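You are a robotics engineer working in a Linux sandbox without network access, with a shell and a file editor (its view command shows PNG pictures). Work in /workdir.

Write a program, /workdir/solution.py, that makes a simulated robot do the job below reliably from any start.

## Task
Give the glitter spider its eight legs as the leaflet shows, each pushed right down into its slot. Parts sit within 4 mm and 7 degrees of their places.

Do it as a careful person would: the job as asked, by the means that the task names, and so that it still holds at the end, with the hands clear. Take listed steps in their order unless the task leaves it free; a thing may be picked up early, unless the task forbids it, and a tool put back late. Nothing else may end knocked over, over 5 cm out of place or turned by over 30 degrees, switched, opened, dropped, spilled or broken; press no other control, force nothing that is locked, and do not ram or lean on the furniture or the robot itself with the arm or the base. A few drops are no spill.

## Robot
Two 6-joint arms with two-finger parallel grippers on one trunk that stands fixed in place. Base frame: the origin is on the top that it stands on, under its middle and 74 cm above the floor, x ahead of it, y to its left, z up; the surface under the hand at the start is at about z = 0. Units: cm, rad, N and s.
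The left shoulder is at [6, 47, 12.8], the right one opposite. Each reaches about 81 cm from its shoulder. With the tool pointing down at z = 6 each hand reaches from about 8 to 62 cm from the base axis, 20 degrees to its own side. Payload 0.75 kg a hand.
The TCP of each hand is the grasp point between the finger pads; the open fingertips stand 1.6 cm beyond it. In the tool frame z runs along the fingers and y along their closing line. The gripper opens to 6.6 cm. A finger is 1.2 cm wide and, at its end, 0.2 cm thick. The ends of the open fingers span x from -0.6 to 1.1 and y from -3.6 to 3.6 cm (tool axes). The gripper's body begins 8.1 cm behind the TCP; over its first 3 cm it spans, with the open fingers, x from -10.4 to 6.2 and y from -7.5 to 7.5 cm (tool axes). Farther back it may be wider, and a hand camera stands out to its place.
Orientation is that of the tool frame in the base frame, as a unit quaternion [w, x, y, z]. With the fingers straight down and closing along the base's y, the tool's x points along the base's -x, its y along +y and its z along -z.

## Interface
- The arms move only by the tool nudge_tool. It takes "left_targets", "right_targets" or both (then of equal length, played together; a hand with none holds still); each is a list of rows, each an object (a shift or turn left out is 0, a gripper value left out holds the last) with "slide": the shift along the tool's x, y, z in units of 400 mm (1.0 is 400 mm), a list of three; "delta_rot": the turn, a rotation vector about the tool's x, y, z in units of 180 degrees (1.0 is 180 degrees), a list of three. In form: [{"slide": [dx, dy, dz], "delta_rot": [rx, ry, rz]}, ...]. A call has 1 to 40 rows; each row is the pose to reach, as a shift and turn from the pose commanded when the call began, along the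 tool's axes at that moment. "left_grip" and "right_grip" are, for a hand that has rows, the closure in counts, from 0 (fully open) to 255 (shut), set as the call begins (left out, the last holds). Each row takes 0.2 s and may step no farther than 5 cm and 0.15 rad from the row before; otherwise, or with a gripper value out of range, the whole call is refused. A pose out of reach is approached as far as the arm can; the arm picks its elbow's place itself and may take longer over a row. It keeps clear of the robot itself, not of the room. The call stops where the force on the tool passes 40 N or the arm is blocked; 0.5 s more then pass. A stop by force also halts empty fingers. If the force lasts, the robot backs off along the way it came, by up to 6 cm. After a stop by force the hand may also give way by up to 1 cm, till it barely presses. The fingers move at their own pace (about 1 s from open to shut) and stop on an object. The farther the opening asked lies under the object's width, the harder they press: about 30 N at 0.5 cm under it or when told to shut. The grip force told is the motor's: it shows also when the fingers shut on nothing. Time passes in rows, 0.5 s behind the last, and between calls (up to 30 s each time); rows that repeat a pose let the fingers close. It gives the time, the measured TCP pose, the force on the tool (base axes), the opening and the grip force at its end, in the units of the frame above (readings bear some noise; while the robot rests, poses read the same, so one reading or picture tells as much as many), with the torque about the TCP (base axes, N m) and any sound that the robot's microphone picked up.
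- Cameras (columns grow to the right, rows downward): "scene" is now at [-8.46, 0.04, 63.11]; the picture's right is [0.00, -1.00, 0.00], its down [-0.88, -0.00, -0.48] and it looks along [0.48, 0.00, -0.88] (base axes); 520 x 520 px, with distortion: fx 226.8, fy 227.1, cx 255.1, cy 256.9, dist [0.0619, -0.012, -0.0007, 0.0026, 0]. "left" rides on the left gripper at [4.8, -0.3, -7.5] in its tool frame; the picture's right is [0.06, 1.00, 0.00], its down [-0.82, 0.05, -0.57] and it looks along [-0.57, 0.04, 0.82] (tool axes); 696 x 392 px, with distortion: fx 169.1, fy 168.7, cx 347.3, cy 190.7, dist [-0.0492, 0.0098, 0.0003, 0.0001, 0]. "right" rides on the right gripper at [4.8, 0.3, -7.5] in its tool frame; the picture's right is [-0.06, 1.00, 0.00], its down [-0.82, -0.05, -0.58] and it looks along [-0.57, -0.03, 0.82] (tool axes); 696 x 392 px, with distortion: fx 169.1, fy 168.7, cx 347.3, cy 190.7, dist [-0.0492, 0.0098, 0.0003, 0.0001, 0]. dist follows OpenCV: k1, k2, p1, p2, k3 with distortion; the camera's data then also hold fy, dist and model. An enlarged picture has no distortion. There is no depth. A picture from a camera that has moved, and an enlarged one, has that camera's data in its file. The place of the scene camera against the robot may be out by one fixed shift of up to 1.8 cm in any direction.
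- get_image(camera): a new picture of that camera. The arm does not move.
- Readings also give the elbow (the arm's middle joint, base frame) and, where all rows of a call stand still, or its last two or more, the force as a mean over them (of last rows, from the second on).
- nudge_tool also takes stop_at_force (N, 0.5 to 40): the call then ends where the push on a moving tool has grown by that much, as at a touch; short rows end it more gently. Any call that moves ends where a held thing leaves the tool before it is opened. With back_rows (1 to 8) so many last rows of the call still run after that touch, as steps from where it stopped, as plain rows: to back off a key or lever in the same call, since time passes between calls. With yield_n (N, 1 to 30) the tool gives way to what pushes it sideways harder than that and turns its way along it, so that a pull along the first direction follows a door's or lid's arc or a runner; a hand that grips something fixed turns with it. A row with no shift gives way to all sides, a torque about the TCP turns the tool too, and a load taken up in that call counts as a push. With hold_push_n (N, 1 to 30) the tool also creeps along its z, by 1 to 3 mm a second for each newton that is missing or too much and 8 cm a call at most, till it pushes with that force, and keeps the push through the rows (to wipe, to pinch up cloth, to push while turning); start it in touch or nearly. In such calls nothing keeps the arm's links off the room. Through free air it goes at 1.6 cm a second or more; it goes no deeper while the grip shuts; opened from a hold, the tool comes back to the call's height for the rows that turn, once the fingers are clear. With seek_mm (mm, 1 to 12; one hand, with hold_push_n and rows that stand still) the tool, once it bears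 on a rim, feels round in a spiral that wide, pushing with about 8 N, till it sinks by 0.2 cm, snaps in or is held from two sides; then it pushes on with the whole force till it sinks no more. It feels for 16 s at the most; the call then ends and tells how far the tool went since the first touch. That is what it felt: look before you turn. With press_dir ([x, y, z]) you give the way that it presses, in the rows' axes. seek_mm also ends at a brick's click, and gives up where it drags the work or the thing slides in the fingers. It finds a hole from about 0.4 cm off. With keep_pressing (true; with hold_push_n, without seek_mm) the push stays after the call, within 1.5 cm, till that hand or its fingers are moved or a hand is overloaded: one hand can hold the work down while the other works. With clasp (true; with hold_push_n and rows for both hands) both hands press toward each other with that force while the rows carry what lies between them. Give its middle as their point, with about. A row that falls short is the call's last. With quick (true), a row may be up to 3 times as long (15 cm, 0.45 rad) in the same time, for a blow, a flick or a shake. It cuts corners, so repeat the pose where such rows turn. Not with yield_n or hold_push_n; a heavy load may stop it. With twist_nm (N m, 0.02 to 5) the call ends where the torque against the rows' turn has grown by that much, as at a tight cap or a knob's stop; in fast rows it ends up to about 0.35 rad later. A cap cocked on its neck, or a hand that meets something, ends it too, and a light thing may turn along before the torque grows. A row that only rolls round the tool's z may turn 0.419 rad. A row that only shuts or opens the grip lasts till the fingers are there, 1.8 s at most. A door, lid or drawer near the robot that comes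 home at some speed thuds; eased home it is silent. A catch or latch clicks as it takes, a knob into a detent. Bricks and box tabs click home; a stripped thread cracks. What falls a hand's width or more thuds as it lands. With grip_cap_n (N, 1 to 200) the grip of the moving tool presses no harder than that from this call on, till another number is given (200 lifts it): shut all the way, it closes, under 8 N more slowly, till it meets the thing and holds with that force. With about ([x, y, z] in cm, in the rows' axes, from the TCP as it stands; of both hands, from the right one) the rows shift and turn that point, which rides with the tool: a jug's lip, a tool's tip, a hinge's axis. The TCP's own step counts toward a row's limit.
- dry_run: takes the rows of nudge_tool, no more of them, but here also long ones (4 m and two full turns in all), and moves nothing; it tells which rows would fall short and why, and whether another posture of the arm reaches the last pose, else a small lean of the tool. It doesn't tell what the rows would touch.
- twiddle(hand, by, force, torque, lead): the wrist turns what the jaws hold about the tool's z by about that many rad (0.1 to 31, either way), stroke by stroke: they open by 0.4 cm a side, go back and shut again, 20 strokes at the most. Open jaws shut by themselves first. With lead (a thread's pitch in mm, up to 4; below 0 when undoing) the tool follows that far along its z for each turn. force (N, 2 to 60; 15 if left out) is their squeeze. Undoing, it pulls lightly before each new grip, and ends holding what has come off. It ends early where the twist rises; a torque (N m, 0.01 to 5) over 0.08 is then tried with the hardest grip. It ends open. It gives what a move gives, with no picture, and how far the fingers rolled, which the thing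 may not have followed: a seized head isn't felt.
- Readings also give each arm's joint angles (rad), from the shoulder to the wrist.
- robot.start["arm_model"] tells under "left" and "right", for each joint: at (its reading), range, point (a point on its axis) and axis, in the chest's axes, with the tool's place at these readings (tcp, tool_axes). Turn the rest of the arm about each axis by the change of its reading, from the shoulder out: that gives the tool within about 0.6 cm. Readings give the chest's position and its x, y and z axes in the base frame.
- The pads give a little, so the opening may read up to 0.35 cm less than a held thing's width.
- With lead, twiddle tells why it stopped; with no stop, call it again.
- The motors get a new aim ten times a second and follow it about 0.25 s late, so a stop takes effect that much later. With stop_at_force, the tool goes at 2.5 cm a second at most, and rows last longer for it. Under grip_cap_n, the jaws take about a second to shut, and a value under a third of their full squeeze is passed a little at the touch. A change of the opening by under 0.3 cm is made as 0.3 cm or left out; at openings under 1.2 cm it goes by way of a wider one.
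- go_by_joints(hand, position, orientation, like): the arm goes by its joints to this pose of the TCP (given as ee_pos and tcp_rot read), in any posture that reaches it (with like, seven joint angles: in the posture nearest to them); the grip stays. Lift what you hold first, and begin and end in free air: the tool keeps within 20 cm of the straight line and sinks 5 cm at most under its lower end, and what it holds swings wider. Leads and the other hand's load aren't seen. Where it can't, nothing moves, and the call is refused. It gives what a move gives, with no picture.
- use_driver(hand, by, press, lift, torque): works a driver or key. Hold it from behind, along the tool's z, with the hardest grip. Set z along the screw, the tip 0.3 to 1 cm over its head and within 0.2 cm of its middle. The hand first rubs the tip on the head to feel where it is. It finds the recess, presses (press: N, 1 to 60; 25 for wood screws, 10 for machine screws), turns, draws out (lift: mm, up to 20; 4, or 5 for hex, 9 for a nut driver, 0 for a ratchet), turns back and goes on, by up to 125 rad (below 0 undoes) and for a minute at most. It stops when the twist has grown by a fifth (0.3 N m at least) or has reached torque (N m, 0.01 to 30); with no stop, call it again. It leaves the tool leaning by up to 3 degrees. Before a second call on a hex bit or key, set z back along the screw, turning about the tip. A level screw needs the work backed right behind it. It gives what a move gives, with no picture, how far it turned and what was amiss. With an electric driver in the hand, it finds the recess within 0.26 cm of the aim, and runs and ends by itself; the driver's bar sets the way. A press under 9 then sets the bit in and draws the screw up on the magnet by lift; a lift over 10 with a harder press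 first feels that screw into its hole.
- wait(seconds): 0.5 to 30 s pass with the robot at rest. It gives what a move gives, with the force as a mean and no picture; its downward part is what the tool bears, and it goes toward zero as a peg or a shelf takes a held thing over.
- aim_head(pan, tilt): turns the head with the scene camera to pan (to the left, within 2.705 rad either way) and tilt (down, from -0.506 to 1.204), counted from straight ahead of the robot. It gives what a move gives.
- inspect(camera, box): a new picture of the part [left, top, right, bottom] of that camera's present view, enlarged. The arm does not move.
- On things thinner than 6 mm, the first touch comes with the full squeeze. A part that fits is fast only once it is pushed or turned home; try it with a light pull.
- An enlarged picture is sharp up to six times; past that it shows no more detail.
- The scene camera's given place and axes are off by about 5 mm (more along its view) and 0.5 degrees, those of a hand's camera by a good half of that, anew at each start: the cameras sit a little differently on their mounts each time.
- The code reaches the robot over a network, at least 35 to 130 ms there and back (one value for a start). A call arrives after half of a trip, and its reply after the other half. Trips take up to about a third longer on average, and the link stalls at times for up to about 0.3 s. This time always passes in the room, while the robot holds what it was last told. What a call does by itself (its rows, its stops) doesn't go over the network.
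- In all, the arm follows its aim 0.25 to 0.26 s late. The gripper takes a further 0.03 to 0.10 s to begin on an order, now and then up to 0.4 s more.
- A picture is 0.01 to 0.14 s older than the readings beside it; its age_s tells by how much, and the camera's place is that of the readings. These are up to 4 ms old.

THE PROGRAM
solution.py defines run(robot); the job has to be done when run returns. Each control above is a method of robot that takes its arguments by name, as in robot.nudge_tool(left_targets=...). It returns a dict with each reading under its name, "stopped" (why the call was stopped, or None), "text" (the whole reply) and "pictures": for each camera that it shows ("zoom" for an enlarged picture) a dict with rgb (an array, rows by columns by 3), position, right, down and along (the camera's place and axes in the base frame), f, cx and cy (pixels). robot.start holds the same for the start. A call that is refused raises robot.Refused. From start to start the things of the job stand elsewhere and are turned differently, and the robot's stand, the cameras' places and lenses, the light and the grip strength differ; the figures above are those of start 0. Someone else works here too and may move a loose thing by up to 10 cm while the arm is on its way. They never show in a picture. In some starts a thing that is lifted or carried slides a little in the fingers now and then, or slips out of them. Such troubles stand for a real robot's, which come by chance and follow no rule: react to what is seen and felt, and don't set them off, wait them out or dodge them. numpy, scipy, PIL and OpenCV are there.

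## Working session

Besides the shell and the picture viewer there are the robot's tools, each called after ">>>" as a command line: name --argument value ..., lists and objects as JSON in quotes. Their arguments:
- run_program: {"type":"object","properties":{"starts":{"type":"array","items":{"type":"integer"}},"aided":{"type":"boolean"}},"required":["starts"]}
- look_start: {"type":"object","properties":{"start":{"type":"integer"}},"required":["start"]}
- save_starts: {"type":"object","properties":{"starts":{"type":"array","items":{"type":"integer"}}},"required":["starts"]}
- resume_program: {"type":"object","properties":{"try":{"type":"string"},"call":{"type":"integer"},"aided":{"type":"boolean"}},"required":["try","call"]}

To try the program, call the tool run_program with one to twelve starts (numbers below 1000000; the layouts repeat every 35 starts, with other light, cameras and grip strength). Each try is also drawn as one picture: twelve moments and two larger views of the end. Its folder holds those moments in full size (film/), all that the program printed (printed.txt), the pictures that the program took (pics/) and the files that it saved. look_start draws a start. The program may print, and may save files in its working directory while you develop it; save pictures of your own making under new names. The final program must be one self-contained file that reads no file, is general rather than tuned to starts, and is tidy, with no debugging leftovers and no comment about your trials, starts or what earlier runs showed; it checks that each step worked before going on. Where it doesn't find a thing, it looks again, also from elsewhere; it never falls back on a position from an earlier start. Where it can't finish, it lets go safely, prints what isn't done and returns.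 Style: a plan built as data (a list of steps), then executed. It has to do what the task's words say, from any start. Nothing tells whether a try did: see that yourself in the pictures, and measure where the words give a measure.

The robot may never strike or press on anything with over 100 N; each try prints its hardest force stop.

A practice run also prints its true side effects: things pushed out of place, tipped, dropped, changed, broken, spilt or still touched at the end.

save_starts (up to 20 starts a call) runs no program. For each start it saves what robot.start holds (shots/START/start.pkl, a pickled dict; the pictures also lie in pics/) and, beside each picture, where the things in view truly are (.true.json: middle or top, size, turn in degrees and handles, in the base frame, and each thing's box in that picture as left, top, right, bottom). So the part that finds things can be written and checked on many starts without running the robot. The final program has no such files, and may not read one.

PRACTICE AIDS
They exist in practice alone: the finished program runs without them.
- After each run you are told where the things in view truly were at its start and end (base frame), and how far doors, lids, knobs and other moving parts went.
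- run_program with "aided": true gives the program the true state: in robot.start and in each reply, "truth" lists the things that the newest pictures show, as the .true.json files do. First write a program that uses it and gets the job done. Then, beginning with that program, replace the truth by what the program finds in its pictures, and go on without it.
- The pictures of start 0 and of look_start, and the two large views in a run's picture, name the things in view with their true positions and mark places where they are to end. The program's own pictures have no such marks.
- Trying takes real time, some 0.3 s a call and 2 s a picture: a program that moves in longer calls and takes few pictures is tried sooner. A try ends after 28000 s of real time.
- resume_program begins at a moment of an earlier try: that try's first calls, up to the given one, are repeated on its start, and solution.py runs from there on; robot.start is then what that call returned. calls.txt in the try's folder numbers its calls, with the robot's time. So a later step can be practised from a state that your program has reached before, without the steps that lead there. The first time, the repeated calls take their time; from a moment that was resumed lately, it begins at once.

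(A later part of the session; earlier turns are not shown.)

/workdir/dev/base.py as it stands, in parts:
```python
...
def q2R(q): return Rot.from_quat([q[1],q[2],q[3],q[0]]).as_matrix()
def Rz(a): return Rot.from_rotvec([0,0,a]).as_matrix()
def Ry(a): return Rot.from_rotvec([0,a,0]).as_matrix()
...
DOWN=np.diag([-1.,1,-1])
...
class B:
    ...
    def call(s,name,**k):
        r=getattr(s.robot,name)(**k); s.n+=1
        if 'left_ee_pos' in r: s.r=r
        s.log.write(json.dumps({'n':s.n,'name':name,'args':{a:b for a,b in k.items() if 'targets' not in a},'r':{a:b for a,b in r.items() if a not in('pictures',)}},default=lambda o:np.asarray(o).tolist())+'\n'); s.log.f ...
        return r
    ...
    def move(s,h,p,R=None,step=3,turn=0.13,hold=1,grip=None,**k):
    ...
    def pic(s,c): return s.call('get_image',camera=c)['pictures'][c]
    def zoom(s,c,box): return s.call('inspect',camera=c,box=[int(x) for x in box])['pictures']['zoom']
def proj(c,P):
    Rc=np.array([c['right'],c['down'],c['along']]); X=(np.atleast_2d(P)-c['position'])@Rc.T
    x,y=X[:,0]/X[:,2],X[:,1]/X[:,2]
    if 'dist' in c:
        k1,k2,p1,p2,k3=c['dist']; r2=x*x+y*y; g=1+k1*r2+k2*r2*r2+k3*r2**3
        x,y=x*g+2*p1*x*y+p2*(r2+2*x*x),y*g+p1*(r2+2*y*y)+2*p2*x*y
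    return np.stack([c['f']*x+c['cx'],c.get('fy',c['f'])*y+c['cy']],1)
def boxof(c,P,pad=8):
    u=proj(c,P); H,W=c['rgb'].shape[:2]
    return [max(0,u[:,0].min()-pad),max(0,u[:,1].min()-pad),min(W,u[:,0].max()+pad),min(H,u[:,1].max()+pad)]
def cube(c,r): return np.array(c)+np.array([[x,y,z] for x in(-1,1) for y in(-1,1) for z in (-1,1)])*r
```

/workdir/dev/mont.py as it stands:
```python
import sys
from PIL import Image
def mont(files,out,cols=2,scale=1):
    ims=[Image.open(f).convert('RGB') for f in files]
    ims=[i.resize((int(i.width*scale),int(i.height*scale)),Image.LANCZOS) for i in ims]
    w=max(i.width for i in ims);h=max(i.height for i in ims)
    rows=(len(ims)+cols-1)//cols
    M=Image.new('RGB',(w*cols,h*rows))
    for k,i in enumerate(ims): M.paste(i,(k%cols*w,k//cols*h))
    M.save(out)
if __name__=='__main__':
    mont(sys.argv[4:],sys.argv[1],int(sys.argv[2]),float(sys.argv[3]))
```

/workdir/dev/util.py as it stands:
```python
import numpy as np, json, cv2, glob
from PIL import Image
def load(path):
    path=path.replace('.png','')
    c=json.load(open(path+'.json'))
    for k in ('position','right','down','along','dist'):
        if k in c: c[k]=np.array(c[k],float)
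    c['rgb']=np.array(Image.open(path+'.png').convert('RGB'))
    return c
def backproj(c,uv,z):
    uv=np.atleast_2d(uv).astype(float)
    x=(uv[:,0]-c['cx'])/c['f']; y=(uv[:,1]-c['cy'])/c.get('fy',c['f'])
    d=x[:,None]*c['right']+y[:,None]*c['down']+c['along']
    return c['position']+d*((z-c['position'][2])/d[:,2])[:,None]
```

```bash
cd /workdir
cat > dev/a2.py <<'E'
from util import *
from base import *
from scipy.optimize import least_squares
from scipy.ndimage import map_coordinates
def slots(par):
    r0,r1,w,a1,a2,a3,a4=par
    P=[];T=[]
    for sg in (1,-1):
        for a in (a1,a2,a3,a4):
            R=Rz(sg*a*D); c=np.array([[r0,-w/2,0],[r1,-w/2,0],[r1,w/2,0],[r0,w/2,0]])@R.T
            for i in range(4):
                n=10 if i%2==0 else 5
                for t in np.linspace(.12,.88,n): P.append(c[i]*(1-t)+c[(i+1)%4]*t); T.append(c[(i+1)%4]-c[i])
    T=np.array(T); T/=np.linalg.norm(T,axis=1)[:,None]
    return np.array(P),T
def world(x,P): return P@Rot.from_rotvec(x[3:]).as_matrix().T+x[:3]
def measure(c,x,par,L):
    P,T=slots(par); g=c['rgb'].astype(float).mean(2)
    u=proj(c,world(x,P)); t=proj(c,world(x,P+.01*T))-u; t/=np.linalg.norm(t,axis=1)[:,None]
    n=np.c_[-t[:,1],t[:,0]]; o=proj(c,world(x,P+.01*np.cross(T,[0,0,1])))-u; n*=np.sign((n*o).sum(1))[:,None]
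    s=np.arange(-L,L+.01,.25); q=u[:,None]+s[None,:,None]*n[:,None]
    pr=map_coordinates(g,[q[...,1],q[...,0]],order=1,cval=np.nan)
    d=pr[:,4:]-pr[:,:-4]; d=np.nan_to_num(d); k=d.argmax(1); 
    off=[]
    for i,kk in enumerate(k):
        sl=slice(max(0,kk-6),kk+7); w=np.maximum(d[i,sl]-.3*d[i,kk],0)+1e-9; off.append((w*s[2:-2][sl]).sum()/w.sum())
    return u+np.array(off)[:,None]*n,n,(d.max(1)>12)
files=['runs/004_start0/pics/008_zoom']+['runs/005_start0/pics/%03d_zoom'%i for i in (4,8,11)]
# clicked slot centres: order +40,+73,+107,+140,-40,...
par=np.array([2.3,4.0,.9,40,73.3,106.7,140])
cs=[load(f) for f in files]
clicks=[None,
 {0:(354,62),1:(305,115),2:(287,193),3:(308,260),4:(497,125),5:(506,198),6:(481,262),7:(434,302)},
 {0:(463,173),1:(411,152),2:(352,166),3:(317,210),4:(470,288),5:(434,319),6:(388,329),7:(345,317)},
 {0:(233,156),1:(250,221),2:(290,264),3:(334,278),5:(381,66),6:(415,126),7:(419,194)}]
xs=[]
for c,cl in zip(cs,clicks):
    x=np.array([21.85,-1.18,3,0,0,152.9*D])
    if cl:
        C=slots(par)[0].reshape(8,-1,3).mean(1)
        best=None
        for swap in (0,4):
            ids=[(i+swap)%8 for i in cl]
            r=least_squares(lambda y:np.r_[(proj(c,world(y,C[ids]))-np.array(list(cl.values()))).ravel(),(y-x)*.5],x)
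            if best is None or r.cost<best.cost: best=r
        x=best.x; print(best.cost)
    xs.append(x)
for L in (6,4,3,3):
    ms=[measure(c,x,par,L) for c,x in zip(cs,xs)]
    def res(v):
        P,_=slots(np.r_[v[0],6.3-v[0],v[1:6]]); o=[]
        for i,(c,(q,n,ok)) in enumerate(zip(cs,ms)):
            o.append(((proj(c,world(v[6+6*i:12+6*i],P))-q)*n).sum(1)*ok)
        return np.concatenate(o)
    r=least_squares(res,np.r_[par[0],par[2:],np.concatenate(xs)],loss='cauchy',f_scale=.3)
    v=r.x; par=np.r_[v[0],6.3-v[0],v[1:6]]; xs=list(v[6:].reshape(-1,6))
    print(np.round(par,3),np.median(np.abs(r.fun[r.fun!=0])))
for x,c in zip(xs,cs):
    R=Rot.from_rotvec(x[3:]).as_matrix(); print(np.round(x[:3],2),np.round(Rot.from_matrix(R@Rz(-152.9*D)).as_rotvec()/D,2),c['f'])
E
python3 dev/a2.py
```

```text
5.836953071720538
6.083514644155468
3.886227995577802
[  2.268   4.032   0.932  40.023  73.021 107.009 139.978] 0.07982945645801262
[  2.267   4.033   0.932  40.015  73.011 107.002 139.975] 0.08351571418083104
[  2.267   4.033   0.932  40.015  73.011 107.002 139.975] 0.0826424430507982
[  2.267   4.033   0.932  40.015  73.011 107.002 139.976] 0.08271058025757613
[22.21 -1.2   2.28] [-0.03 -0.28 -0.17] 1315.6
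[21.14 -2.76  1.71] [-3.22 -0.73  5.34] 616.1
[20.9  -2.2   1.87] [-2.78 -0.8   5.56] 473.7
[20.66 -2.72  1.73] [-2.89 -0.82  5.63] 388.1
```

```bash
cd /workdir; cat > dev/grid.py <<'E'
import sys,cv2,numpy as np
# grid.py in out x0 y0 x1 y1 scale [gain]
f,o=sys.argv[1:3]; x0,y0,x1,y1=map(int,sys.argv[3:7]); s=float(sys.argv[7]); g=float(sys.argv[8]) if len(sys.argv)>8 else 1
im=cv2.imread(f)[y0:y1,x0:x1]; im=np.clip(im*g,0,255).astype(np.uint8); im=cv2.resize(im,None,fx=s,fy=s,interpolation=cv2.INTER_CUBIC)
for x in range((x0+49)//50*50,x1,50):
    X=int((x-x0+.5)*s); cv2.line(im,(X,0),(X,8),(255,255,255)); cv2.putText(im,str(x),(X,20),0,.4,(255,255,255))
for y in range((y0+49)//50*50,y1,50):
    Y=int((y-y0+.5)*s); cv2.line(im,(0,Y),(8,Y),(255,255,255)); cv2.putText(im,str(y),(10,Y),0,.4,(255,255,255))
cv2.imwrite(o,im)
E
cat > dev/a3.py <<'E'
from util import *
from base import *
# rectify scene zoom onto the near face plane of the nearest legs
out=[]
for f,cen,yaw in (('runs/004_start0/pics/010_zoom',(20.2,-28.4),-79),('runs/004_start0/pics/009_zoom',(20.9,29.9),91)):
    c=load(f); u=np.array([np.cos(yaw*D),np.sin(yaw*D),0]); n=np.array([-u[1],u[0],0]); n*=-np.sign(n[0])
    c['position']=c['position']+np.array([-.6,0,1.6])*-1
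    a,z=np.meshgrid(np.arange(-8,8,.025),np.arange(15,-1,-.025))
    P=np.array([*cen,0])+a[...,None]*u+z[...,None]*[0,0,1]+.4*n
    q=proj(c,P.reshape(-1,3)).reshape(*a.shape,2).astype(np.float32)
    out.append(cv2.remap(c['rgb'],q[...,0],q[...,1],cv2.INTER_CUBIC))
Image.fromarray(np.clip(np.hstack(out)*1.4,0,255).astype(np.uint8)).save('/tmp/a.png')
E
python3 dev/a3.py
```

```text
(no output)
```

View /tmp/a.png

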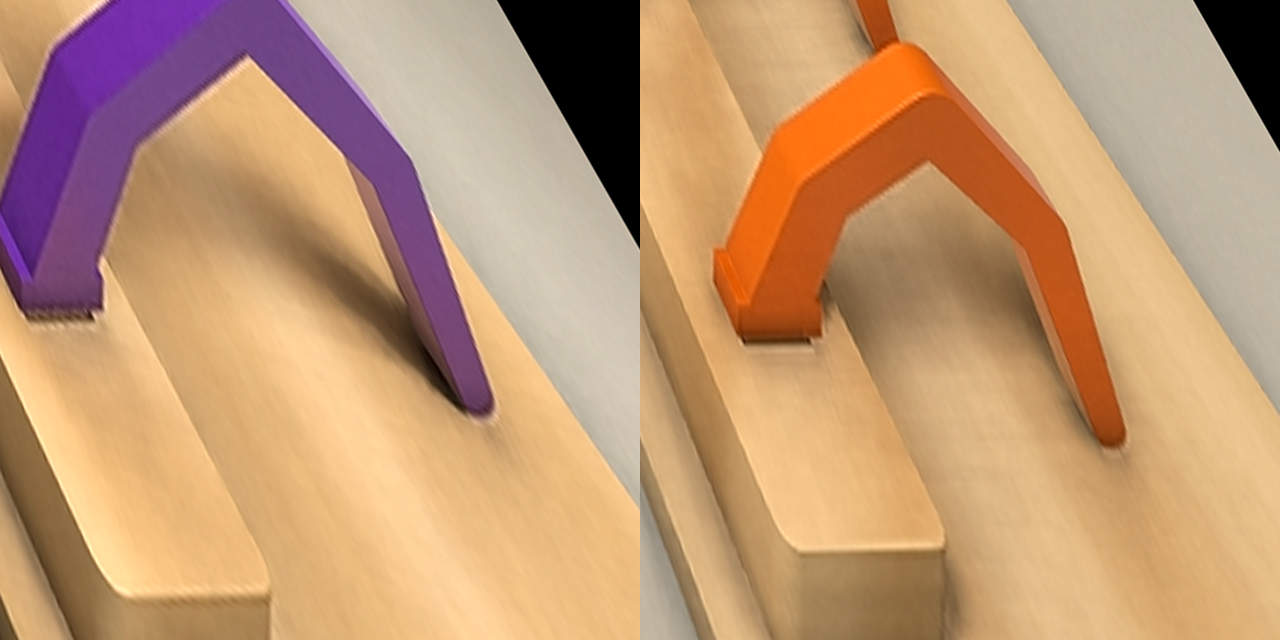

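```bash
cd /workdir
cat > dev/vis.py <<'E'
import cv2
def pose(R=np.eye(3),p=(0,0,0)):
    M=np.eye(4); M[:3,:3]=R; M[:3,3]=p; return M
def flat(x,y,z,yaw): return pose(Rz(yaw),(x,y,z))
def inv(M): return pose(M[:3,:3].T,-M[:3,:3].T@M[:3,3])
def at(M,P): return np.asarray(P,float)@M[:3,:3].T+M[:3,3]
def step(v): return pose(Rot.from_rotvec(v[3:]).as_matrix(),v[:3])
def twist(M): return np.r_[M[:3,3],Rot.from_matrix(M[:3,:3]).as_rotvec()]
def heading(M): return np.arctan2(M[1,0],M[0,0])
class View:
    def __init__(s,c):
        s.rgb=np.asarray(c['rgb'],np.float32); s.h,s.w=s.rgb.shape[:2]
        s.f=np.array([c['f'],c.get('fy',c['f'])]); s.c=np.array([c['cx'],c['cy']])
        s.dist=np.asarray(c['dist'],float) if c.get('dist') is not None else np.zeros(5)
        R=np.array([c['right'],c['down'],c['along']],float).T; u,_,v=np.linalg.svd(R)
        s.pose=pose(u@v,c['position'])
    def px(s,X):
        z=np.maximum(X[...,2],1e-3); x,y=X[...,0]/z,X[...,1]/z
        k1,k2,p1,p2,k3=s.dist; r2=np.minimum(x*x+y*y,8); g=1+r2*(k1+r2*(k2+r2*k3))
        return np.stack([x*g+2*p1*x*y+p2*(r2+2*x*x),y*g+p1*(r2+2*y*y)+2*p2*x*y],-1)*s.f+s.c
    def inside(s,u,m=0): return (u[...,0]>=m)&(u[...,1]>=m)&(u[...,0]<=s.w-1-m)&(u[...,1]<=s.h-1-m)
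def sample(img,u):
    u=u.astype(np.float32); return cv2.remap(img,u[...,0],u[...,1],cv2.INTER_LINEAR,borderMode=cv2.BORDER_REPLICATE)
SLOT_R,SLOT_L,SLOT_W,DISC_R,TOP=3.05,1.71,.903,4.6,3.0
ANG=np.radians([40,73,107,140,-40,-73,-107,-140])
def slot_edges(ids):
    P=[];T=[];O=[]
    c=np.array([[-1,-1,0],[1,-1,0],[1,1,0],[-1,1,0]])*[SLOT_L/2,SLOT_W/2,0]+[SLOT_R,0,0]
    for k in ids:
        q=c@Rz(ANG[k]).T
        for i in range(4):
            a,b=q[i],q[(i+1)%4]; t=(b-a)/np.linalg.norm(b-a)
            for f in np.linspace(.12,.88,10 if i%2==0 else 6): P.append(a+f*(b-a)); T.append(t); O.append(np.cross([0,0,1],t))
    return np.array(P),np.array(T),np.array(O)
def fit_top(v,M,ids=range(8),reach=(8,5,3,2.5,2.5),sig=(3,3,3,.15,.15,.15)):
    P,T,O=slot_edges(ids); g=v.rgb.mean(2); M0=M.copy(); W=np.diag(1/np.array(sig)**2)
    for L in reach:
        X=at(M,P); u=v.px(X); t=v.px(at(M,P+.01*T))-u; t/=np.linalg.norm(t,axis=1)[:,None]
        n=np.c_[-t[:,1],t[:,0]]; n*=np.sign((n*(v.px(at(M,P+.01*O))-u)).sum(1))[:,None]
        s=np.arange(-L-1,L+1.01,.25); pr=sample(g,u[:,None]+s[None,:,None]*n[:,None])
        d=pr[:,:-4]-pr[:,4:]; s=s[2:-2]; k=d.argmax(1); top=d.max(1)
        w=np.maximum(d-.3*top[:,None],0)*(np.abs(s[None]-s[k][:,None])<1.6)+1e-9
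        off=(w*s).sum(1)/w.sum(1); ok=(top>8)&v.inside(u,L+2); q=u+off[:,None]*n
        for it in range(4):
            u=v.px(at(M,P)); r=((q-u)*n).sum(1)
            J=np.stack([((v.px(at(M@step(e*1e-4),P))-u)*n).sum(1)/1e-4 for e in np.eye(6)],1)
            w=ok/(1+(r/(L/(3+2*it)))**2)/.5**2
            M=M@step(np.linalg.solve(J.T@(J*w[:,None])+W,J.T@(w*r)-W@twist(inv(M0)@M)))
    return M,int((ok&(np.abs(r)<.7)).sum()),float(np.median(np.abs(r[ok]))) if ok.any() else 9
def rectify(v,M,half,res):
    a=np.arange(-half,half+res/2,res); x,y=np.meshgrid(a,a); X=at(M,np.stack([x,y,0*x],-1)); u=v.px(X)
    return sample(v.rgb,u),v.inside(u)&(X[...,2]>1)
def seek_top(v,M,span=4,turns=range(-12,13,3),scales=(.9,.95,1,1.05,1.1),res=.1):
    im,ok=rectify(v,M,span+5,res); g=im.mean(2); 
    close=cv2.morphologyEx(g,cv2.MORPH_CLOSE,cv2.getStructuringElement(cv2.MORPH_ELLIPSE,(15,15)))
    dark=(np.clip((close-g)/(close+20)*2,0,1)*ok).astype(np.float32)
    best=(-1,)
    for sc in scales:
      for a in turns:
        t=np.zeros((101,101),np.float32); cv2.circle(t,(50,50),int(DISC_R*sc/res*.95),-.3,-1)
        for k in range(8):
            q=(np.array([[-1,-1,0],[1,-1,0],[1,1,0],[-1,1,0]])*[SLOT_L/2,SLOT_W/2,0]+[SLOT_R,0,0])@Rz(ANG[k]+a*D).T
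            cv2.fillPoly(t,[np.int32((q[:,:2]*sc/res+50)*16)],1,cv2.LINE_8,4)
        s=cv2.matchTemplate(dark,t,cv2.TM_CCORR)/(t>0).sum()**.75/(8*SLOT_L*SLOT_W/res**2)**.25; _,m,_,l=cv2.minMaxLoc(s)
        if m>best[0]: best=(m,a,sc,np.array(l)*res-span)
    m,a,sc,l=best; N=M@flat(l[0],l[1],0,a*D); N[:3,3]/=sc
    return N,m
E
cat > dev/e2.py <<'E'
def run(robot):
    b=B(robot); rng=np.random.default_rng(1)
    bd=[t for t in robot.start['truth'] if 'body' in t['name']][0]
    a=(bd['yaw']-90)*D; T=np.r_[np.array(bd['centre'][:2])+2.1*np.array([np.cos(a),np.sin(a)]),TOP]; MB=flat(*T,a)
    b.move('left',[28,38,30],DOWN); b.move('right',[28,-38,30],DOWN)
    c=b.pic('scene'); v=View(b.zoom('scene',boxof(c,cube(T,np.array([10,10,0.])),2)))
    M,m=seek_top(v,inv(v.pose)@MB); M,n,e=fit_top(v,M); print('scene',m,n,e,np.round(twist(inv(MB)@v.pose@M)*[1,1,1,57.3,57.3,57.3],2))
    out=[]
    for h,sg in (('left',1),('right',-1)):
        az=np.arctan2(T[1]-47*sg,T[0]-6)
        b.move(h,[T[0],T[1],18],Rz(az)@DOWN,grip=200)
        for rel in (0,60,120,160,110,50,-10,-70,-130,-160,-100,-40):
            yaw=az+rel*D; u=np.array([np.cos(yaw),np.sin(yaw),0])
            R=Rot.from_rotvec(rng.normal(0,4*D,3)).as_matrix()@Rz(yaw)@DOWN
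            b.move(h,T+u*rng.uniform(-1,3)+[0,0,rng.uniform(8,13)]+rng.normal(0,1,3)*[1,1,0],R,hold=3)
            c=b.pic(h); v=View(b.zoom(h,boxof(c,cube(T,np.array([5,5,0.])),4)))
            M,m=seek_top(v,inv(v.pose)@MB); M,n,e=fit_top(v,M,reach=(12,8,5,3,2.5,2.5))
            print(h,rel,round(m,2),n,round(e,2),np.round(twist(inv(flat(*T,0))@v.pose@M@flat(0,0,0,-a))*[1,1,1,57.3,57.3,57.3],2))
            out.append(dict(h=h,M=M,cam=v.pose,n=n,e=e,r={k:x for k,x in b.r.items() if k!='pictures'},MB=MB))
        b.move(h,[T[0],T[1],22],Rz(az)@DOWN); b.move(h,[28,38*sg,30],DOWN)
    pickle.dump((out,robot.start['arm_model']),open('kin.pkl','wb'))
E
cat dev/base.py dev/vis.py dev/e2.py > solution.py
```

```text
(no output)
```

>>> run_program --starts '[0,13]' --aided true

```text
start 0: the program ran to its end; ended at 93 s after 82 calls; force stops 0; side effects: none; picture: runs/006_start0/film.png
truly, at the start (base frame, cm): spider body middle [22.3, -2.4, 3.4], turned -117.0 degrees; long spider leg middle [20.2, -28.4, 7.0], turned -79.0 degrees; short spider leg middle [25.8, -26.0, 5.9], turned -79.0 degrees; long spider leg middle [31.9, -26.0, 7.0], turned -79.0 degrees; short spider leg middle [37.6, -23.7, 5.9], turned -79.0 degrees; short spider leg middle [20.9, 29.9, 5.9], turned 91.0 degrees; short spider leg middle [26.9, 30.0, 5.9], turned 91.0 degrees; long spider leg middle [32.9, 31.3, 7.0], turned 91.0 degrees; long spider leg middle [38.9, 31.3, 7.0], turned 91.0 degrees; spider parts board middle [29.8, 31.1, 2.1], turned -89.0 degrees; spider fittings board middle [28.9, -26.6, 2.1], turned -79.0 degrees; spider leaflet middle [56.5, -3.6, 13.3], turned -93.0 degrees
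truly, at the end (base frame, cm): spider body middle [22.3, -2.4, 3.4], turned -117.0 degrees; long spider leg middle [20.2, -28.4, 7.0], turned -79.0 degrees; short spider leg middle [25.8, -26.0, 5.9], turned -79.0 degrees; long spider leg middle [31.9, -26.0, 7.0], turned -79.0 degrees; short spider leg middle [37.6, -23.7, 5.9], turned -79.0 degrees; short spider leg middle [20.9, 29.9, 5.9], turned 91.0 degrees; short spider leg middle [26.9, 30.0, 5.9], turned 91.0 degrees; long spider leg middle [32.9, 31.3, 7.0], turned 91.0 degrees; long spider leg middle [38.9, 31.3, 7.0], turned 91.0 degrees; spider parts board middle [29.8, 31.1, 2.1], turned -89.0 degrees; spider fittings board middle [28.9, -26.6, 2.1], turned -79.0 degrees
scene 0.8959062743933905 256 0.06051155420754202 [-0.58 -0.61  1.22 -0.12  0.27 -0.27]
left 0 0.83 256 0.1 [-0.16  1.36  0.54  1.66  2.32  1.02]
left 60 0.86 254 0.1 [-0.2   1.01  0.49  1.24  1.61  1.19]
left 120 0.87 256 0.09 [0.01 0.84 0.25 1.57 1.05 1.29]
left 160 0.73 220 0.11 [0.3  0.83 0.16 1.67 1.54 1.73]
left 110 0.69 202 0.09 [0.02 0.97 0.35 1.85 1.13 0.95]
left 50 0.85 256 0.1 [-0.31  1.08  0.34  1.12  1.96  1.2 ]
left -10 0.83 241 0.1 [-0.05  1.39  0.37  1.8   2.15  1.12]
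left -70 0.82 251 0.12 [0.29 1.36 0.46 1.95 1.47 1.34]
left -130 0.82 256 0.09 [0.52 1.25 0.21 2.16 1.21 1.4 ]
left -160 0.85 256 0.1 [0.46 1.15 0.22 2.21 1.62 1.19]
left -100 0.81 255 0.1 [0.47 1.25 0.42 2.16 1.3  1.31]
left -40 0.79 236 0.11 [0.24 1.33 0.44 2.23 2.04 1.29]
right 0 0.85 256 0.12 [ 0.89 -1.11 -0.44 -2.98 -0.71  5.18]
right 60 0.85 256 0.12 [ 0.84 -0.87 -0.46 -2.86 -1.32  5.52]
right 120 0.84 256 0.08 [ 0.66 -1.11 -0.53 -2.84 -0.99  5.49]
right 160 0.8 250 0.11 [ 1.   -1.16 -0.62 -3.64 -2.28  5.12]
right 110 0.8 256 0.08 [ 0.93 -1.16 -0.46 -3.32 -1.27  5.1 ]
right 50 0.82 250 0.09 [ 0.69 -1.34 -0.54 -3.29 -0.94  5.15]
right -10 0.87 256 0.12 [ 0.97 -0.89 -0.41 -2.89 -1.24  5.3 ]
right -70 0.86 249 0.1 [ 0.71 -0.96 -0.55 -3.12 -0.69  5.06]
right -130 0.67 210 0.1 [ 1.27 -1.29 -0.56 -2.96 -1.35  5.1 ]
right -160 0.84 256 0.11 [ 0.81 -1.14 -0.5  -2.67 -0.71  5.27]
right -100 0.86 256 0.1 [ 0.93 -1.13 -0.51 -3.32 -0.91  4.99]
right -40 0.87 256 0.08 [ 0.98 -1.13 -0.55 -3.38 -1.4   5.12]

start 13: the program ran to its end; ended at 98 s after 82 calls; force stops 0; side effects: none; picture: runs/006_start13/film.png
truly, at the start (base frame, cm): spider body middle [27.0, -0.1, 3.4], turned -19.0 degrees; long spider leg middle [23.9, -24.1, 7.0], turned -87.0 degrees; short spider leg middle [29.9, -22.6, 5.9], turned -87.0 degrees; long spider leg middle [35.9, -23.5, 7.0], turned -87.0 degrees; short spider leg middle [41.8, -22.0, 5.9], turned -87.0 degrees; short spider leg middle [23.5, 28.7, 5.9], turned 81.0 degrees; short spider leg middle [29.4, 27.8, 5.9], turned 81.0 degrees; long spider leg middle [35.5, 28.1, 7.0], turned 81.0 degrees; long spider leg middle [41.4, 27.1, 7.0], turned 81.0 degrees; spider parts board middle [32.5, 28.4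, 2.1], turned -99.0 degrees; spider fittings board middle [32.9, -23.6, 2.1], turned -87.0 degrees; spider leaflet middle [62.4, 2.0, 13.3], turned -89.0 degrees
truly, at the end (base frame, cm): spider body middle [27.0, -0.1, 3.4], turned -19.0 degrees; long spider leg middle [23.9, -24.1, 7.0], turned -87.0 degrees; short spider leg middle [29.9, -22.6, 5.9], turned -87.0 degrees; long spider leg middle [35.9, -23.5, 7.0], turned -87.0 degrees; short spider leg middle [41.8, -22.0, 5.9], turned -87.0 degrees; short spider leg middle [23.5, 28.7, 5.9], turned 81.0 degrees; short spider leg middle [29.4, 27.8, 5.9], turned 81.0 degrees; long spider leg middle [35.5, 28.1, 7.0], turned 81.0 degrees; long spider leg middle [41.4, 27.1, 7.0], turned 81.0 degrees; spider parts board middle [32.5, 28.4, 2.1], turned -99.0 degrees; spider fittings board middle [32.9, -23.6, 2.1], turned -87.0 degrees
scene 0.8975439557413172 256 0.07393393740959131 [-0.32 -0.55  0.68 -0.15  0.22  0.47]
left 0 0.84 250 0.2 [ 0.76  1.14 -0.5   2.95 -1.6   2.58]
left 60 0.8 235 0.27 [ 0.6   1.2  -0.59  2.84 -1.78  2.3 ]
left 120 0.83 249 0.24 [ 0.61  1.08 -0.76  2.36 -1.19  2.32]
left 160 0.69 213 0.19 [ 0.44  0.6  -0.83  2.21 -0.2   1.81]
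left 110 0.51 157 0.19 [ 0.48  1.29 -0.69  3.1  -0.9   2.05]
left 50 0.84 256 0.21 [ 0.56  1.16 -0.71  2.49 -1.18  2.22]
left -10 0.74 227 0.25 [ 1.08  1.33 -0.7   3.13 -1.85  2.36]
left -70 0.82 246 0.26 [ 1.01  0.8  -0.52  2.63 -1.91  2.39]
left -130 0.84 256 0.15 [ 1.05  0.79 -0.63  2.58 -1.76  2.33]
left -160 0.83 251 0.22 [ 0.78  0.92 -0.76  2.62 -0.88  2.17]
left -100 0.84 253 0.22 [ 0.97  0.74 -0.49  2.65 -2.    2.35]
left -40 0.78 234 0.26 [ 1.01  0.96 -0.54  3.33 -1.83  2.06]
right 0 0.84 256 0.12 [ 0.49 -1.   -0.18 -2.01  1.27  1.6 ]
right 60 0.8 256 0.12 [ 0.41 -0.9  -0.24 -1.85  1.08  1.62]
right 120 0.81 255 0.13 [ 0.08 -1.04 -0.27 -1.68  1.34  1.65]
right 160 0.78 252 0.13 [ 0.24 -1.3  -0.5  -2.11  0.81  1.35]
right 110 0.78 256 0.11 [ 0.17 -1.17 -0.35 -2.06  0.97  1.5 ]
right 50 0.8 244 0.11 [ 0.23 -1.01 -0.25 -1.97  1.08  1.45]
right -10 0.82 256 0.11 [ 0.59 -1.01 -0.25 -2.13  0.7   1.48]
right -70 0.81 251 0.11 [ 0.48 -1.18 -0.31 -2.38  1.03  1.39]
right -130 0.75 236 0.11 [ 0.36 -1.5  -0.3  -2.09  1.06  1.62]
right -160 0.82 252 0.12 [ 0.23 -1.29 -0.28 -1.87  1.36  1.46]
right -100 0.82 256 0.12 [ 0.43 -1.37 -0.34 -2.47  1.05  1.35]
right -40 0.8 256 0.11 [ 0.59 -1.15 -0.32 -2.31  0.72  1.41]
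```

```bash
cd /workdir; cat > dev/kin.py <<'E'
def fk(model,q):
    M=np.eye(4)
    for i in (0,1,3,4,5,6):
        a=np.array(model['axis'][i]); p=np.array(model['point'][i]); R=Rot.from_rotvec(a/np.linalg.norm(a)*(q[i]-model['at'][i])).as_matrix()
        M=M@pose(R,p-R@p)
    u,_,v=np.linalg.svd(np.array(model['tool_axes']).T)
    return pose(p=(0,0,12.79))@M@pose(u@v,model['tcp'])
E
cat > dev/a4.py <<'E'
from util import *
for f in ('base','vis','kin'): exec(open(f'dev/{f}.py').read())
from scipy.optimize import least_squares
np.set_printoptions(precision=2,suppress=True,linewidth=160)
for run in ('006_start0','006_start13'):
    out,model=pickle.load(open(f'runs/{run}/kin.pkl','rb'))
    for h in ('left','right'):
        o=[x for x in out if x['h']==h]
        Ts=[pose(q2R(x['r'][h+'_tcp_rot']),x['r'][h+'_ee_pos']) for x in o]; qs=[np.array(x['r'][h+'_joint angles']) for x in o]
        print(run,h,'fk err',np.abs([twist(inv(T)@fk(model[h],q)) for T,q in zip(Ts,qs)]).max(0)*[1,1,1,57,57,57])
        def res(v):
            r=[]
            dq=np.insert(v[:6],2,0)
            for x,T,q in zip(o,Ts,qs):
                Tt=T@inv(fk(model[h],q))@fk(model[h],q+dq)
                C=Tt@step(v[6:12])@inv(T)@x['cam']
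                e=twist(inv(x['MB']@flat(v[12],v[13],v[14],v[15]))@C@x['M']); r+=list(e/[.1,.1,.1,.004,.004,.004])
            return np.r_[r,v/np.r_[[.03]*6,[.3]*3,[.005]*3,.2,.2,.2,.006]]
        s=least_squares(res,np.zeros(16)); v=s.x
        print(' dq',v[:6]/D,'mount',v[6:9],v[9:12]/D,'body',v[12:15],v[15]/D)
        print(' rms',np.sqrt((s.fun[:-16].reshape(-1,6)**2).mean(0))*[.1,.1,.1,.23,.23,.23])
E
python3 dev/a4.py; python3 dev/mont.py /tmp/a.png 2 1 $(ls runs/006_start13/pics/*zoom.png | sed -n '2p;6p;10p;15p')
```

```text
006_start0 left fk err [0.05 0.08 0.07 0.2  0.09 0.16]
 dq [ 0.9  -0.01  0.07 -1.   -2.23 -0.72] mount [-0.3   0.07  0.27] [-0.4   0.01  0.02] body [-0.2  -0.05  0.05] -0.4411974808328328
 rms [0.04 0.03 0.03 0.17 0.22 0.04]
006_start0 right fk err [0.07 0.07 0.04 0.16 0.13 0.09]
 dq [ 0.1  -0.92  0.47  1.83 -2.11  4.85] mount [ 0.05 -0.14 -0.03] [ 0.13 -0.1   0.13] body [-0.02 -0.14  0.01] 0.10597132242198758
 rms [0.03 0.02 0.04 0.1  0.17 0.03]
006_start13 left fk err [0.05 0.05 0.07 0.14 0.16 0.11]
 dq [-0.27 -0.59 -0.02  2.41 -1.26 -2.71] mount [-0.13 -0.22 -0.08] [ 0.18 -0.13  0.07] body [ 0.12  0.22 -0.03] -0.2460969687434895
 rms [0.02 0.02 0.05 0.25 0.21 0.1 ]
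006_start13 right fk err [0.04 0.06 0.06 0.16 0.15 0.13]
 dq [ 0.88 -0.49  0.09 -0.23 -1.86  2.15] mount [ 0.18 -0.01  0.07] [-0.12  0.07  0.06] body [-0.1   0.12  0.01] 0.23988927604226065
 rms [0.03 0.03 0.03 0.14 0.09 0.03]
```

View /tmp/a.png

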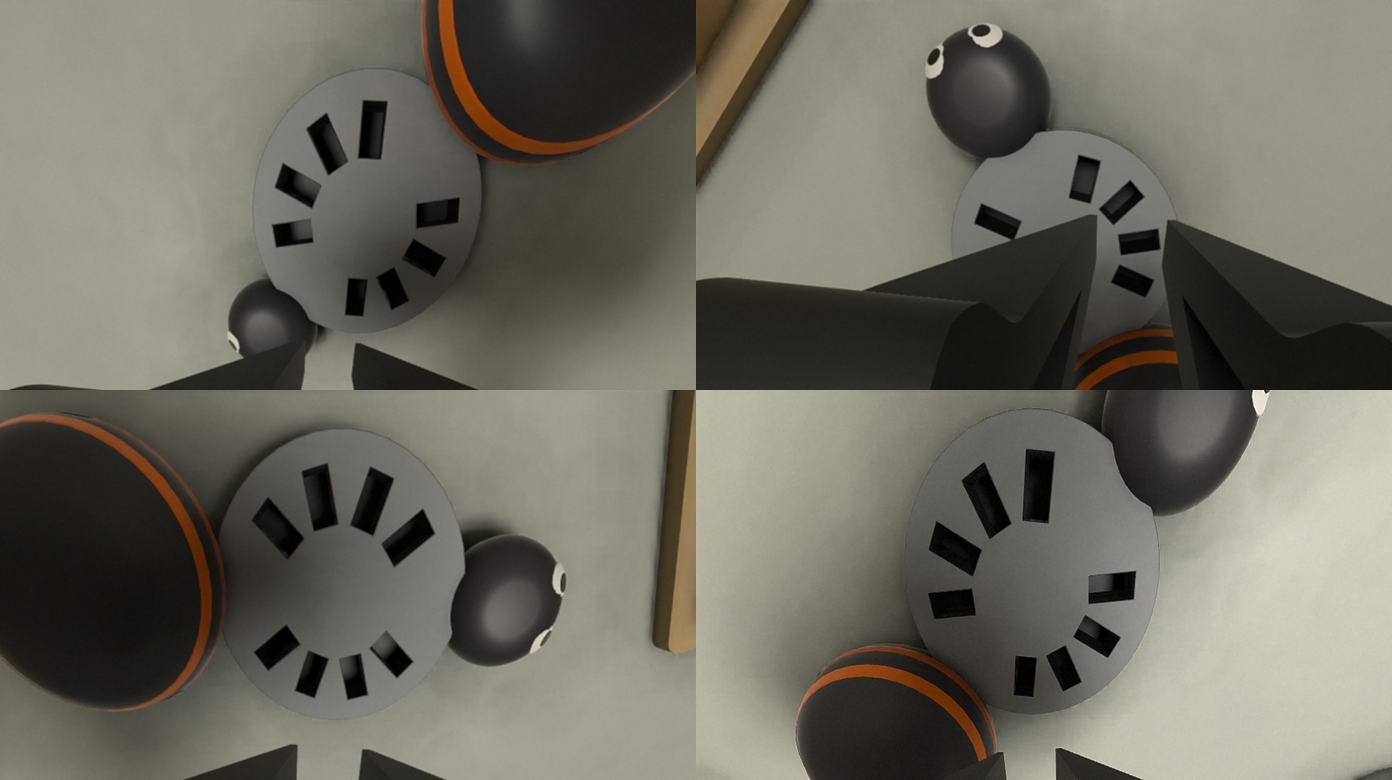

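```bash
cd /workdir
cat > dev/arm.py <<'E'
from scipy.optimize import least_squares
def wrap(a): return (a+np.pi)%(2*np.pi)-np.pi
class Arm:
    def __init__(s,b,h):
        s.b=b; s.h=h; s.sg=1 if h=='left' else -1; s.model=b.robot.start['arm_model'][h]; s.cal=np.zeros(12); s.obs=[]
    def read(s): return pose(q2R(s.b.r[s.h+'_tcp_rot']),s.b.r[s.h+'_ee_pos'])
    def q(s): return np.array(s.b.r[s.h+'_joint angles'])
    def err(s,q,cal=None):
        cal=s.cal if cal is None else cal
        return inv(fk(s.model,q))@fk(s.model,q+np.insert(cal[:6],2,0))
    def tool(s): return s.read()@s.err(s.q())
    def cam(s,v): return s.tool()@step(s.cal[6:])@inv(s.read())@v.pose
    def az(s,p): return np.arctan2(p[1]-47*s.sg,p[0]-6)
    def ik(s,T):
        az=s.az(T[:3,3]); q=np.array([-s.sg*az,.2,0,1.2,0,1.7,s.sg*wrap(np.arctan2(-T[1,0],-T[0,0])-az)]); j=[0,1,3,4,5,6]
        for i in range(12):
            F=fk(s.model,q); e=twist(inv(F)@T)*[1,1,1,20,20,20]
            if np.abs(e).max()<1e-3: break
            J=np.stack([twist(inv(F)@fk(s.model,q+np.eye(7)[k]*1e-5))*[1,1,1,20,20,20]/1e-5 for k in j],1)
            d=np.linalg.solve(J.T@J+np.eye(6)*.01,J.T@e); q[j]+=d*min(1,.5/np.abs(d).max())
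        return q
    def aim(s,T): return T@inv(s.err(s.ik(T)-np.insert(s.cal[:6],2,0)))
    def rows(s,A,Z,stepcm=3.,turn=.13):
        def split(T):
            yaw=np.arctan2(-T[1,0],-T[0,0]); return wrap(yaw-s.az(T[:3,3])),Rot.from_matrix((Rz(yaw)@DOWN).T@T[:3,:3]).as_rotvec()
        (a,ta),(z,tz)=split(A),split(Z)
        if abs(abs(a)-np.pi)<.3: a=abs(a)*np.sign(s.q()[6]*s.sg)
        n=int(max(1,np.ceil(np.linalg.norm(Z[:3,3]-A[:3,3])/stepcm),np.ceil((abs(z-a+wrap(s.az(Z[:3,3])-s.az(A[:3,3])))+np.linalg.norm(tz-ta))/turn*1.1)))
        out=[]
        for f in np.arange(1,n+1)/n:
            p=A[:3,3]*(1-f)+Z[:3,3]*f
            out.append(twist(inv(A)@pose(Rz(s.az(p)+a+(z-a)*f)@DOWN@Rot.from_rotvec(ta+(tz-ta)*f).as_matrix(),p)))
        return out
    def send(s,tw,grip=None,**k):
        k[s.h+'_targets']=[{'slide':list(t[:3]/40),'delta_rot':list(t[3:]/np.pi)} for t in tw]
        if grip is not None: k[s.h+'_grip']=grip
        return s.b.call('nudge_tool',**k)
    def go(s,T,stepcm=3.,hold=1,**k):
        Z=s.aim(T)
        while True:
            tw=s.rows(s.read(),Z,stepcm)
            if len(tw)+hold<=40: return s.send(tw+[tw[-1]]*hold,**k)
            s.send(tw[:len(tw)//2][:40],**k)
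    def settle(s,T,tol=.05,n=6,verbose=False):
        for i in range(n):
            e=twist(inv(s.tool())@T)
            if verbose: print('   settle',np.round(e*[10,10,10,57.3,57.3,57.3],2))
            if np.abs(e[:3]).max()<tol and np.abs(e[3:]).max()<.008: break
            s.go(T)
    def grip(s,w,**k): return s.send([np.zeros(6)],grip=int(round(255*(1-w/6.6))),**k)
    def look(s,P,pad=4):
        c=dict(s.b.robot.start['pictures'][s.h]); r0=s.b.robot.start
        mount=inv(pose(q2R(r0[s.h+'_tcp_rot']),r0[s.h+'_ee_pos']))@View(c).pose
        C=s.tool()@step(s.cal[6:])@mount; u=View(c).px(at(inv(C),P))
        lo=np.clip(u.min(0)-pad,0,[690,386]); hi=np.clip(u.max(0)+pad,lo+5,[696,392])
        v=View(s.b.zoom(s.h,[*lo,*hi])); v.true=s.cam(v); return v
    def calibrate(s,MB):
        def res(v):
            r=[twist(inv(MB@flat(v[12],v[13],0,v[14]))@T@s.err(q,v)@step(v[6:12])@K)/[.06,.06,.06,.004,.004,.003] for T,q,K in s.obs]
            return np.r_[np.concatenate(r),v/np.r_[.012,.012,.012,.04,.04,.05,[.2]*3,[.004]*3,1,1,.012]]
        r=least_squares(res,np.r_[s.cal,0,0,0]); s.cal=r.x[:12]; return MB@flat(r.x[12],r.x[13],0,r.x[14])
def hand(p,yaw,pitch=0): return pose(Rz(yaw)@Ry(pitch)@DOWN,p)
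def calib(a,MB):
    T=MB[:3,3]; az=a.az(T); M1=MB
    for rel in (0,80,150,-70):
        yaw=az+rel*D*a.sg; a.go(hand(T+[np.cos(yaw)*2,np.sin(yaw)*2,13],yaw),hold=2,grip=200)
        v=a.look(cube(T,np.array([5,5,0.])))
        M,m=seek_top(v,inv(v.true)@M1); M,n,e=fit_top(v,M,reach=(12,8,5,3,2.5,2.5))
        a.obs.append((a.read(),a.q(),inv(a.read())@v.pose@M)); M1=a.calibrate(MB)
    print(a.h,np.round(a.cal[:6]/D,2),np.round(a.cal[6:9],2),np.round(twist(inv(MB)@M1),2))
E
cat > dev/e3.py <<'E'
def run(robot):
    b=B(robot); tr=robot.start['truth']
    bd=[t for t in tr if 'body' in t['name']][0]
    a=(bd['yaw']-90)*D; T=np.r_[np.array(bd['centre'][:2])+2.1*np.array([np.cos(a),np.sin(a)]),TOP]; MB=flat(*T,a)
    L,R=Arm(b,'left'),Arm(b,'right')
    park=lambda a:a.go(hand([26,34*a.sg,26],0))
    park(R); calib(L,MB); park(L); calib(R,MB); park(R)
    legs=[t for t in tr if 'leg' in t['name']]
    for A,O,leg in ((R,L,legs[0]),(L,R,legs[4])):
        yaw=leg['yaw']*D; u=np.array([np.cos(yaw),np.sin(yaw),0]); root=np.r_[leg['centre'][:2],4.2]-u*(leg['size'][0]/2-1.05); ML=flat(*root,yaw)
        box=at(ML,cube([4,0,3],np.array([6,2,5])))
        for z in (11,7,4.5,2.4):
            G=hand(root+u*.6+[0,0,z],yaw); A.go(G,grip=150); A.settle(G,verbose=z<3); A.look(box); 
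        b.pic(A.h)
        r=A.grip(0); print(r['text'][:400])
        A.look(box)
        for i in range(4):
            G=pose(p=[0,0,.6])@G; r=A.go(G,stepcm=.3); print(np.round(twist(inv(A.tool())@G),2),r[A.h+'_wrist_force'],r[A.h+'_width'],r['stopped'])
        G=pose(p=[0,0,12])@G; A.go(G)
        G=hand([30,8*A.sg,20],0); A.go(G); b.pic(A.h)
        MI=G@inv(hand([.6,0,2.4],0))
        A.look(at(MI,cube([0,0,-.5],np.array([1.5,1.5,1.5])))); A.look(at(MI,cube([3,0,3],np.array([4,1,5]))))
        c=b.pic('scene'); b.zoom('scene',boxof(c,at(MI,cube([5,0,3],np.array([7,1,7])))))
        for dx,y in ((4,9),(0,7),(9,8)):
            O.go(hand([30+dx,-y*A.sg+3*A.sg,17],90*D*A.sg,-50*D),grip=0,hold=2)
            O.look(at(MI,cube([5,0,2.5],np.array([7.5,.5,7])))); O.look(at(MI,cube([0.5,0,0.2],np.array([2,.5,2.5]))))
        O.go(hand([30,-20*A.sg,26],0)); park(O)
        # put back
        G=hand(root+u*.6+[0,0,14],yaw); A.go(G); G=hand(root+u*.6+[0,0,4.8],yaw); A.go(G); A.settle(G,verbose=True); A.look(at(ML,cube([0,0,.5],np.array([2,2,2]))))
        G=hand(root+u*.6+[0,0,2.4],yaw); r=A.go(G,stepcm=.3,stop_at_force=10); print(r['text'][:300]); A.look(at(ML,cube([0,0,.5],np.array([2,2,2]))))
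        A.grip(2.5); A.go(hand(root+u*.6+[0,0,14],yaw)); park(A)
E
cat dev/base.py dev/vis.py dev/kin.py dev/arm.py dev/e3.py > solution.py
```

```text
(no output)
```

>>> run_program --starts '[0]' --aided true

```text
start 0: the program ran to its end; ended at 205 s after 160 calls; force stops 0; side effects: none; picture: runs/007_start0/film.png
truly, at the start (base frame, cm): spider body middle [22.3, -2.4, 3.4], turned -117.0 degrees; long spider leg middle [20.2, -28.4, 7.0], turned -79.0 degrees; short spider leg middle [25.8, -26.0, 5.9], turned -79.0 degrees; long spider leg middle [31.9, -26.0, 7.0], turned -79.0 degrees; short spider leg middle [37.6, -23.7, 5.9], turned -79.0 degrees; short spider leg middle [20.9, 29.9, 5.9], turned 91.0 degrees; short spider leg middle [26.9, 30.0, 5.9], turned 91.0 degrees; long spider leg middle [32.9, 31.3, 7.0], turned 91.0 degrees; long spider leg middle [38.9, 31.3, 7.0], turned 91.0 degrees; spider parts board middle [29.8, 31.1, 2.1], turned -89.0 degrees; spider fittings board middle [28.9, -26.6, 2.1], turned -79.0 degrees; spider leaflet middle [56.5, -3.6, 13.3], turned -93.0 degrees
truly, at the end (base frame, cm): spider body middle [22.3, -2.4, 3.4], turned -117.0 degrees; long spider leg middle [19.5, -28.6, 7.0], turned -78.0 degrees; short spider leg middle [25.2, -26.1, 5.9], turned -78.0 degrees; long spider leg middle [31.3, -26.1, 7.0], turned -78.0 degrees; short spider leg middle [36.9, -23.7, 5.9], turned -78.0 degrees; short spider leg middle [20.3, 30.0, 6.8], turned 91.0 degrees; short spider leg middle [26.3, 30.0, 5.9], turned 90.0 degrees; long spider leg middle [32.3, 31.2, 7.0], turned 90.0 degrees; long spider leg middle [38.3, 31.2, 7.0], turned 90.0 degrees; spider parts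 board middle [29.2, 31.0, 2.1], turned -90.0 degrees; spider fittings board middle [28.3, -26.6, 2.1], turned -78.0 degrees
1.707, 0.567]
left_elbow: [0.89, 50.2, 42.81]
right_ee_pos: [19.31, -24.82, 6.28]
right_tcp_rot: [0.018, 0.59
[ 0.13  0.12 -0.27 -0.    0.    0.  ] [0.8, -0.7, -2.9] 0.71 None
[ 0.07  0.07  0.03 -0.    0.   -0.  ] [0.7, 0.3, -3.3] 0.71 None
[ 0.03  0.04 -0.05  0.   -0.   -0.  ] [0.6, 0.7, -2.0] 0.71 None
[-0.08 -0.02 -0.05 -0.   -0.    0.  ] [1.4, -0.2, -2.3] 0.71 None
   settle [-0.79 -0.16  4.91  0.69 -0.37 -0.12]
   settle [-0.65  0.1  -0.47 -0.04 -0.   -0.24]
   settle [-0.28  0.29 -0.69 -0.13  0.08 -0.15]
   settle [ 0.04  0.17 -0.72  0.03  0.25  0.01]
   settle [ 0.14  0.19 -0.82  0.03  0.25  0.01]
   settle [ 0.1   0.42 -0.87 -0.25 -0.09  0.58]
clock: 120.7
left_ee_pos: [25.0, 34.18, 26.55]
left_tcp_rot: [-0.018, -0.016, 1.0, -0.002]
left_wrist_force: [-0.3, 1.2, -0.4]
left_moment: [-0.02, -0.05, -0.01]
left_width: 6.55
left_gripper_force: 0.1
left_joint angles: [0.574, -0.403, 0.0, 1.847, 0.023, 1.724, 0.607]
left_elbow: [0.69, 50.39, 42.
   settle [-3.5   0.77  5.71 -0.44 -1.08  0.08]
   settle [-0.86 -0.15 -0.02 -0.19 -0.19 -0.02]
   settle [-0.35 -0.54 -1.38  0.05  0.21 -0.02]
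   settle [ 0.27 -1.02 -1.32  0.29  0.29  0.06]
   settle [ 0.99  0.22 -1.4   0.2   0.23 -0.1 ]
   settle [ 1.5  -0.15 -1.34  0.36  0.39 -0.01]
clock: 159.1
left_ee_pos: [20.52, 27.02, 6.73]
left_tcp_rot: [0.004, 0.724, -0.69, -0.018]
left_wrist_force: [0.1, -0.6, -0.1]
left_mean force: [0.8, -0.65, -0.65]
left_moment: [-0.02, -0.05, 0.0]
left_width: 0.71
left_gripper_force: 29.7
left_joint angles: [0.93, -0.18, 0.0, 2.34, 0.017, 1.016, 2.538]
left_elbow: [6.29, 46.59, 43.42]
right_ee_pos: [25.73, -34.69, 25.89]
right_tcp_rot: [-0.011, -0
[ 0.19  0.06 -0.15  0.    0.    0.  ] [1.6, 0.4, -3.1] 0.71 None
[ 0.13  0.04 -0.06  0.    0.    0.  ] [1.7, 1.2, -3.0] 0.71 None
[-0.07 -0.19  0.17 -0.   -0.   -0.  ] [0.9, 0.3, -2.4] 0.71 None
[-0.1  -0.17  0.07  0.   -0.   -0.  ] [-1.1, 0.7, -1.8] 0.71 None
   settle [-1.02  0.52  3.98 -0.24 -0.48  0.16]
   settle [ 0.35  0.11 -0.55  0.01 -0.24  0.23]
   settle [ 1.17 -0.56 -1.22  0.25  0.16  0.23]
   settle [ 1.27 -0.46 -1.22  0.25  0.16  0.23]
   settle [ 1.49  0.49 -1.28 -0.23  0.32 -0.19]
   settle [ 1.2   0.19 -1.28 -0.15  0.24 -0.19]
clock: 198.7
left_ee_pos: [20.5, 26.61, 8.61]
left_tcp_rot: [0.008, 0.722, -0.691, -0.011]
left_wrist_force: [-0.5, 0.4, 1.6]
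left_moment: [-0.09, -0.05, 0.0]
left_width: 0.71
left_gripper_force: 30.2
left_joint angles: [0.937, -0.22, 0.0, 2.306, 0.021, 1.073, 2.541]
left_elbow: [5.61, 47.6, 43.41]
```

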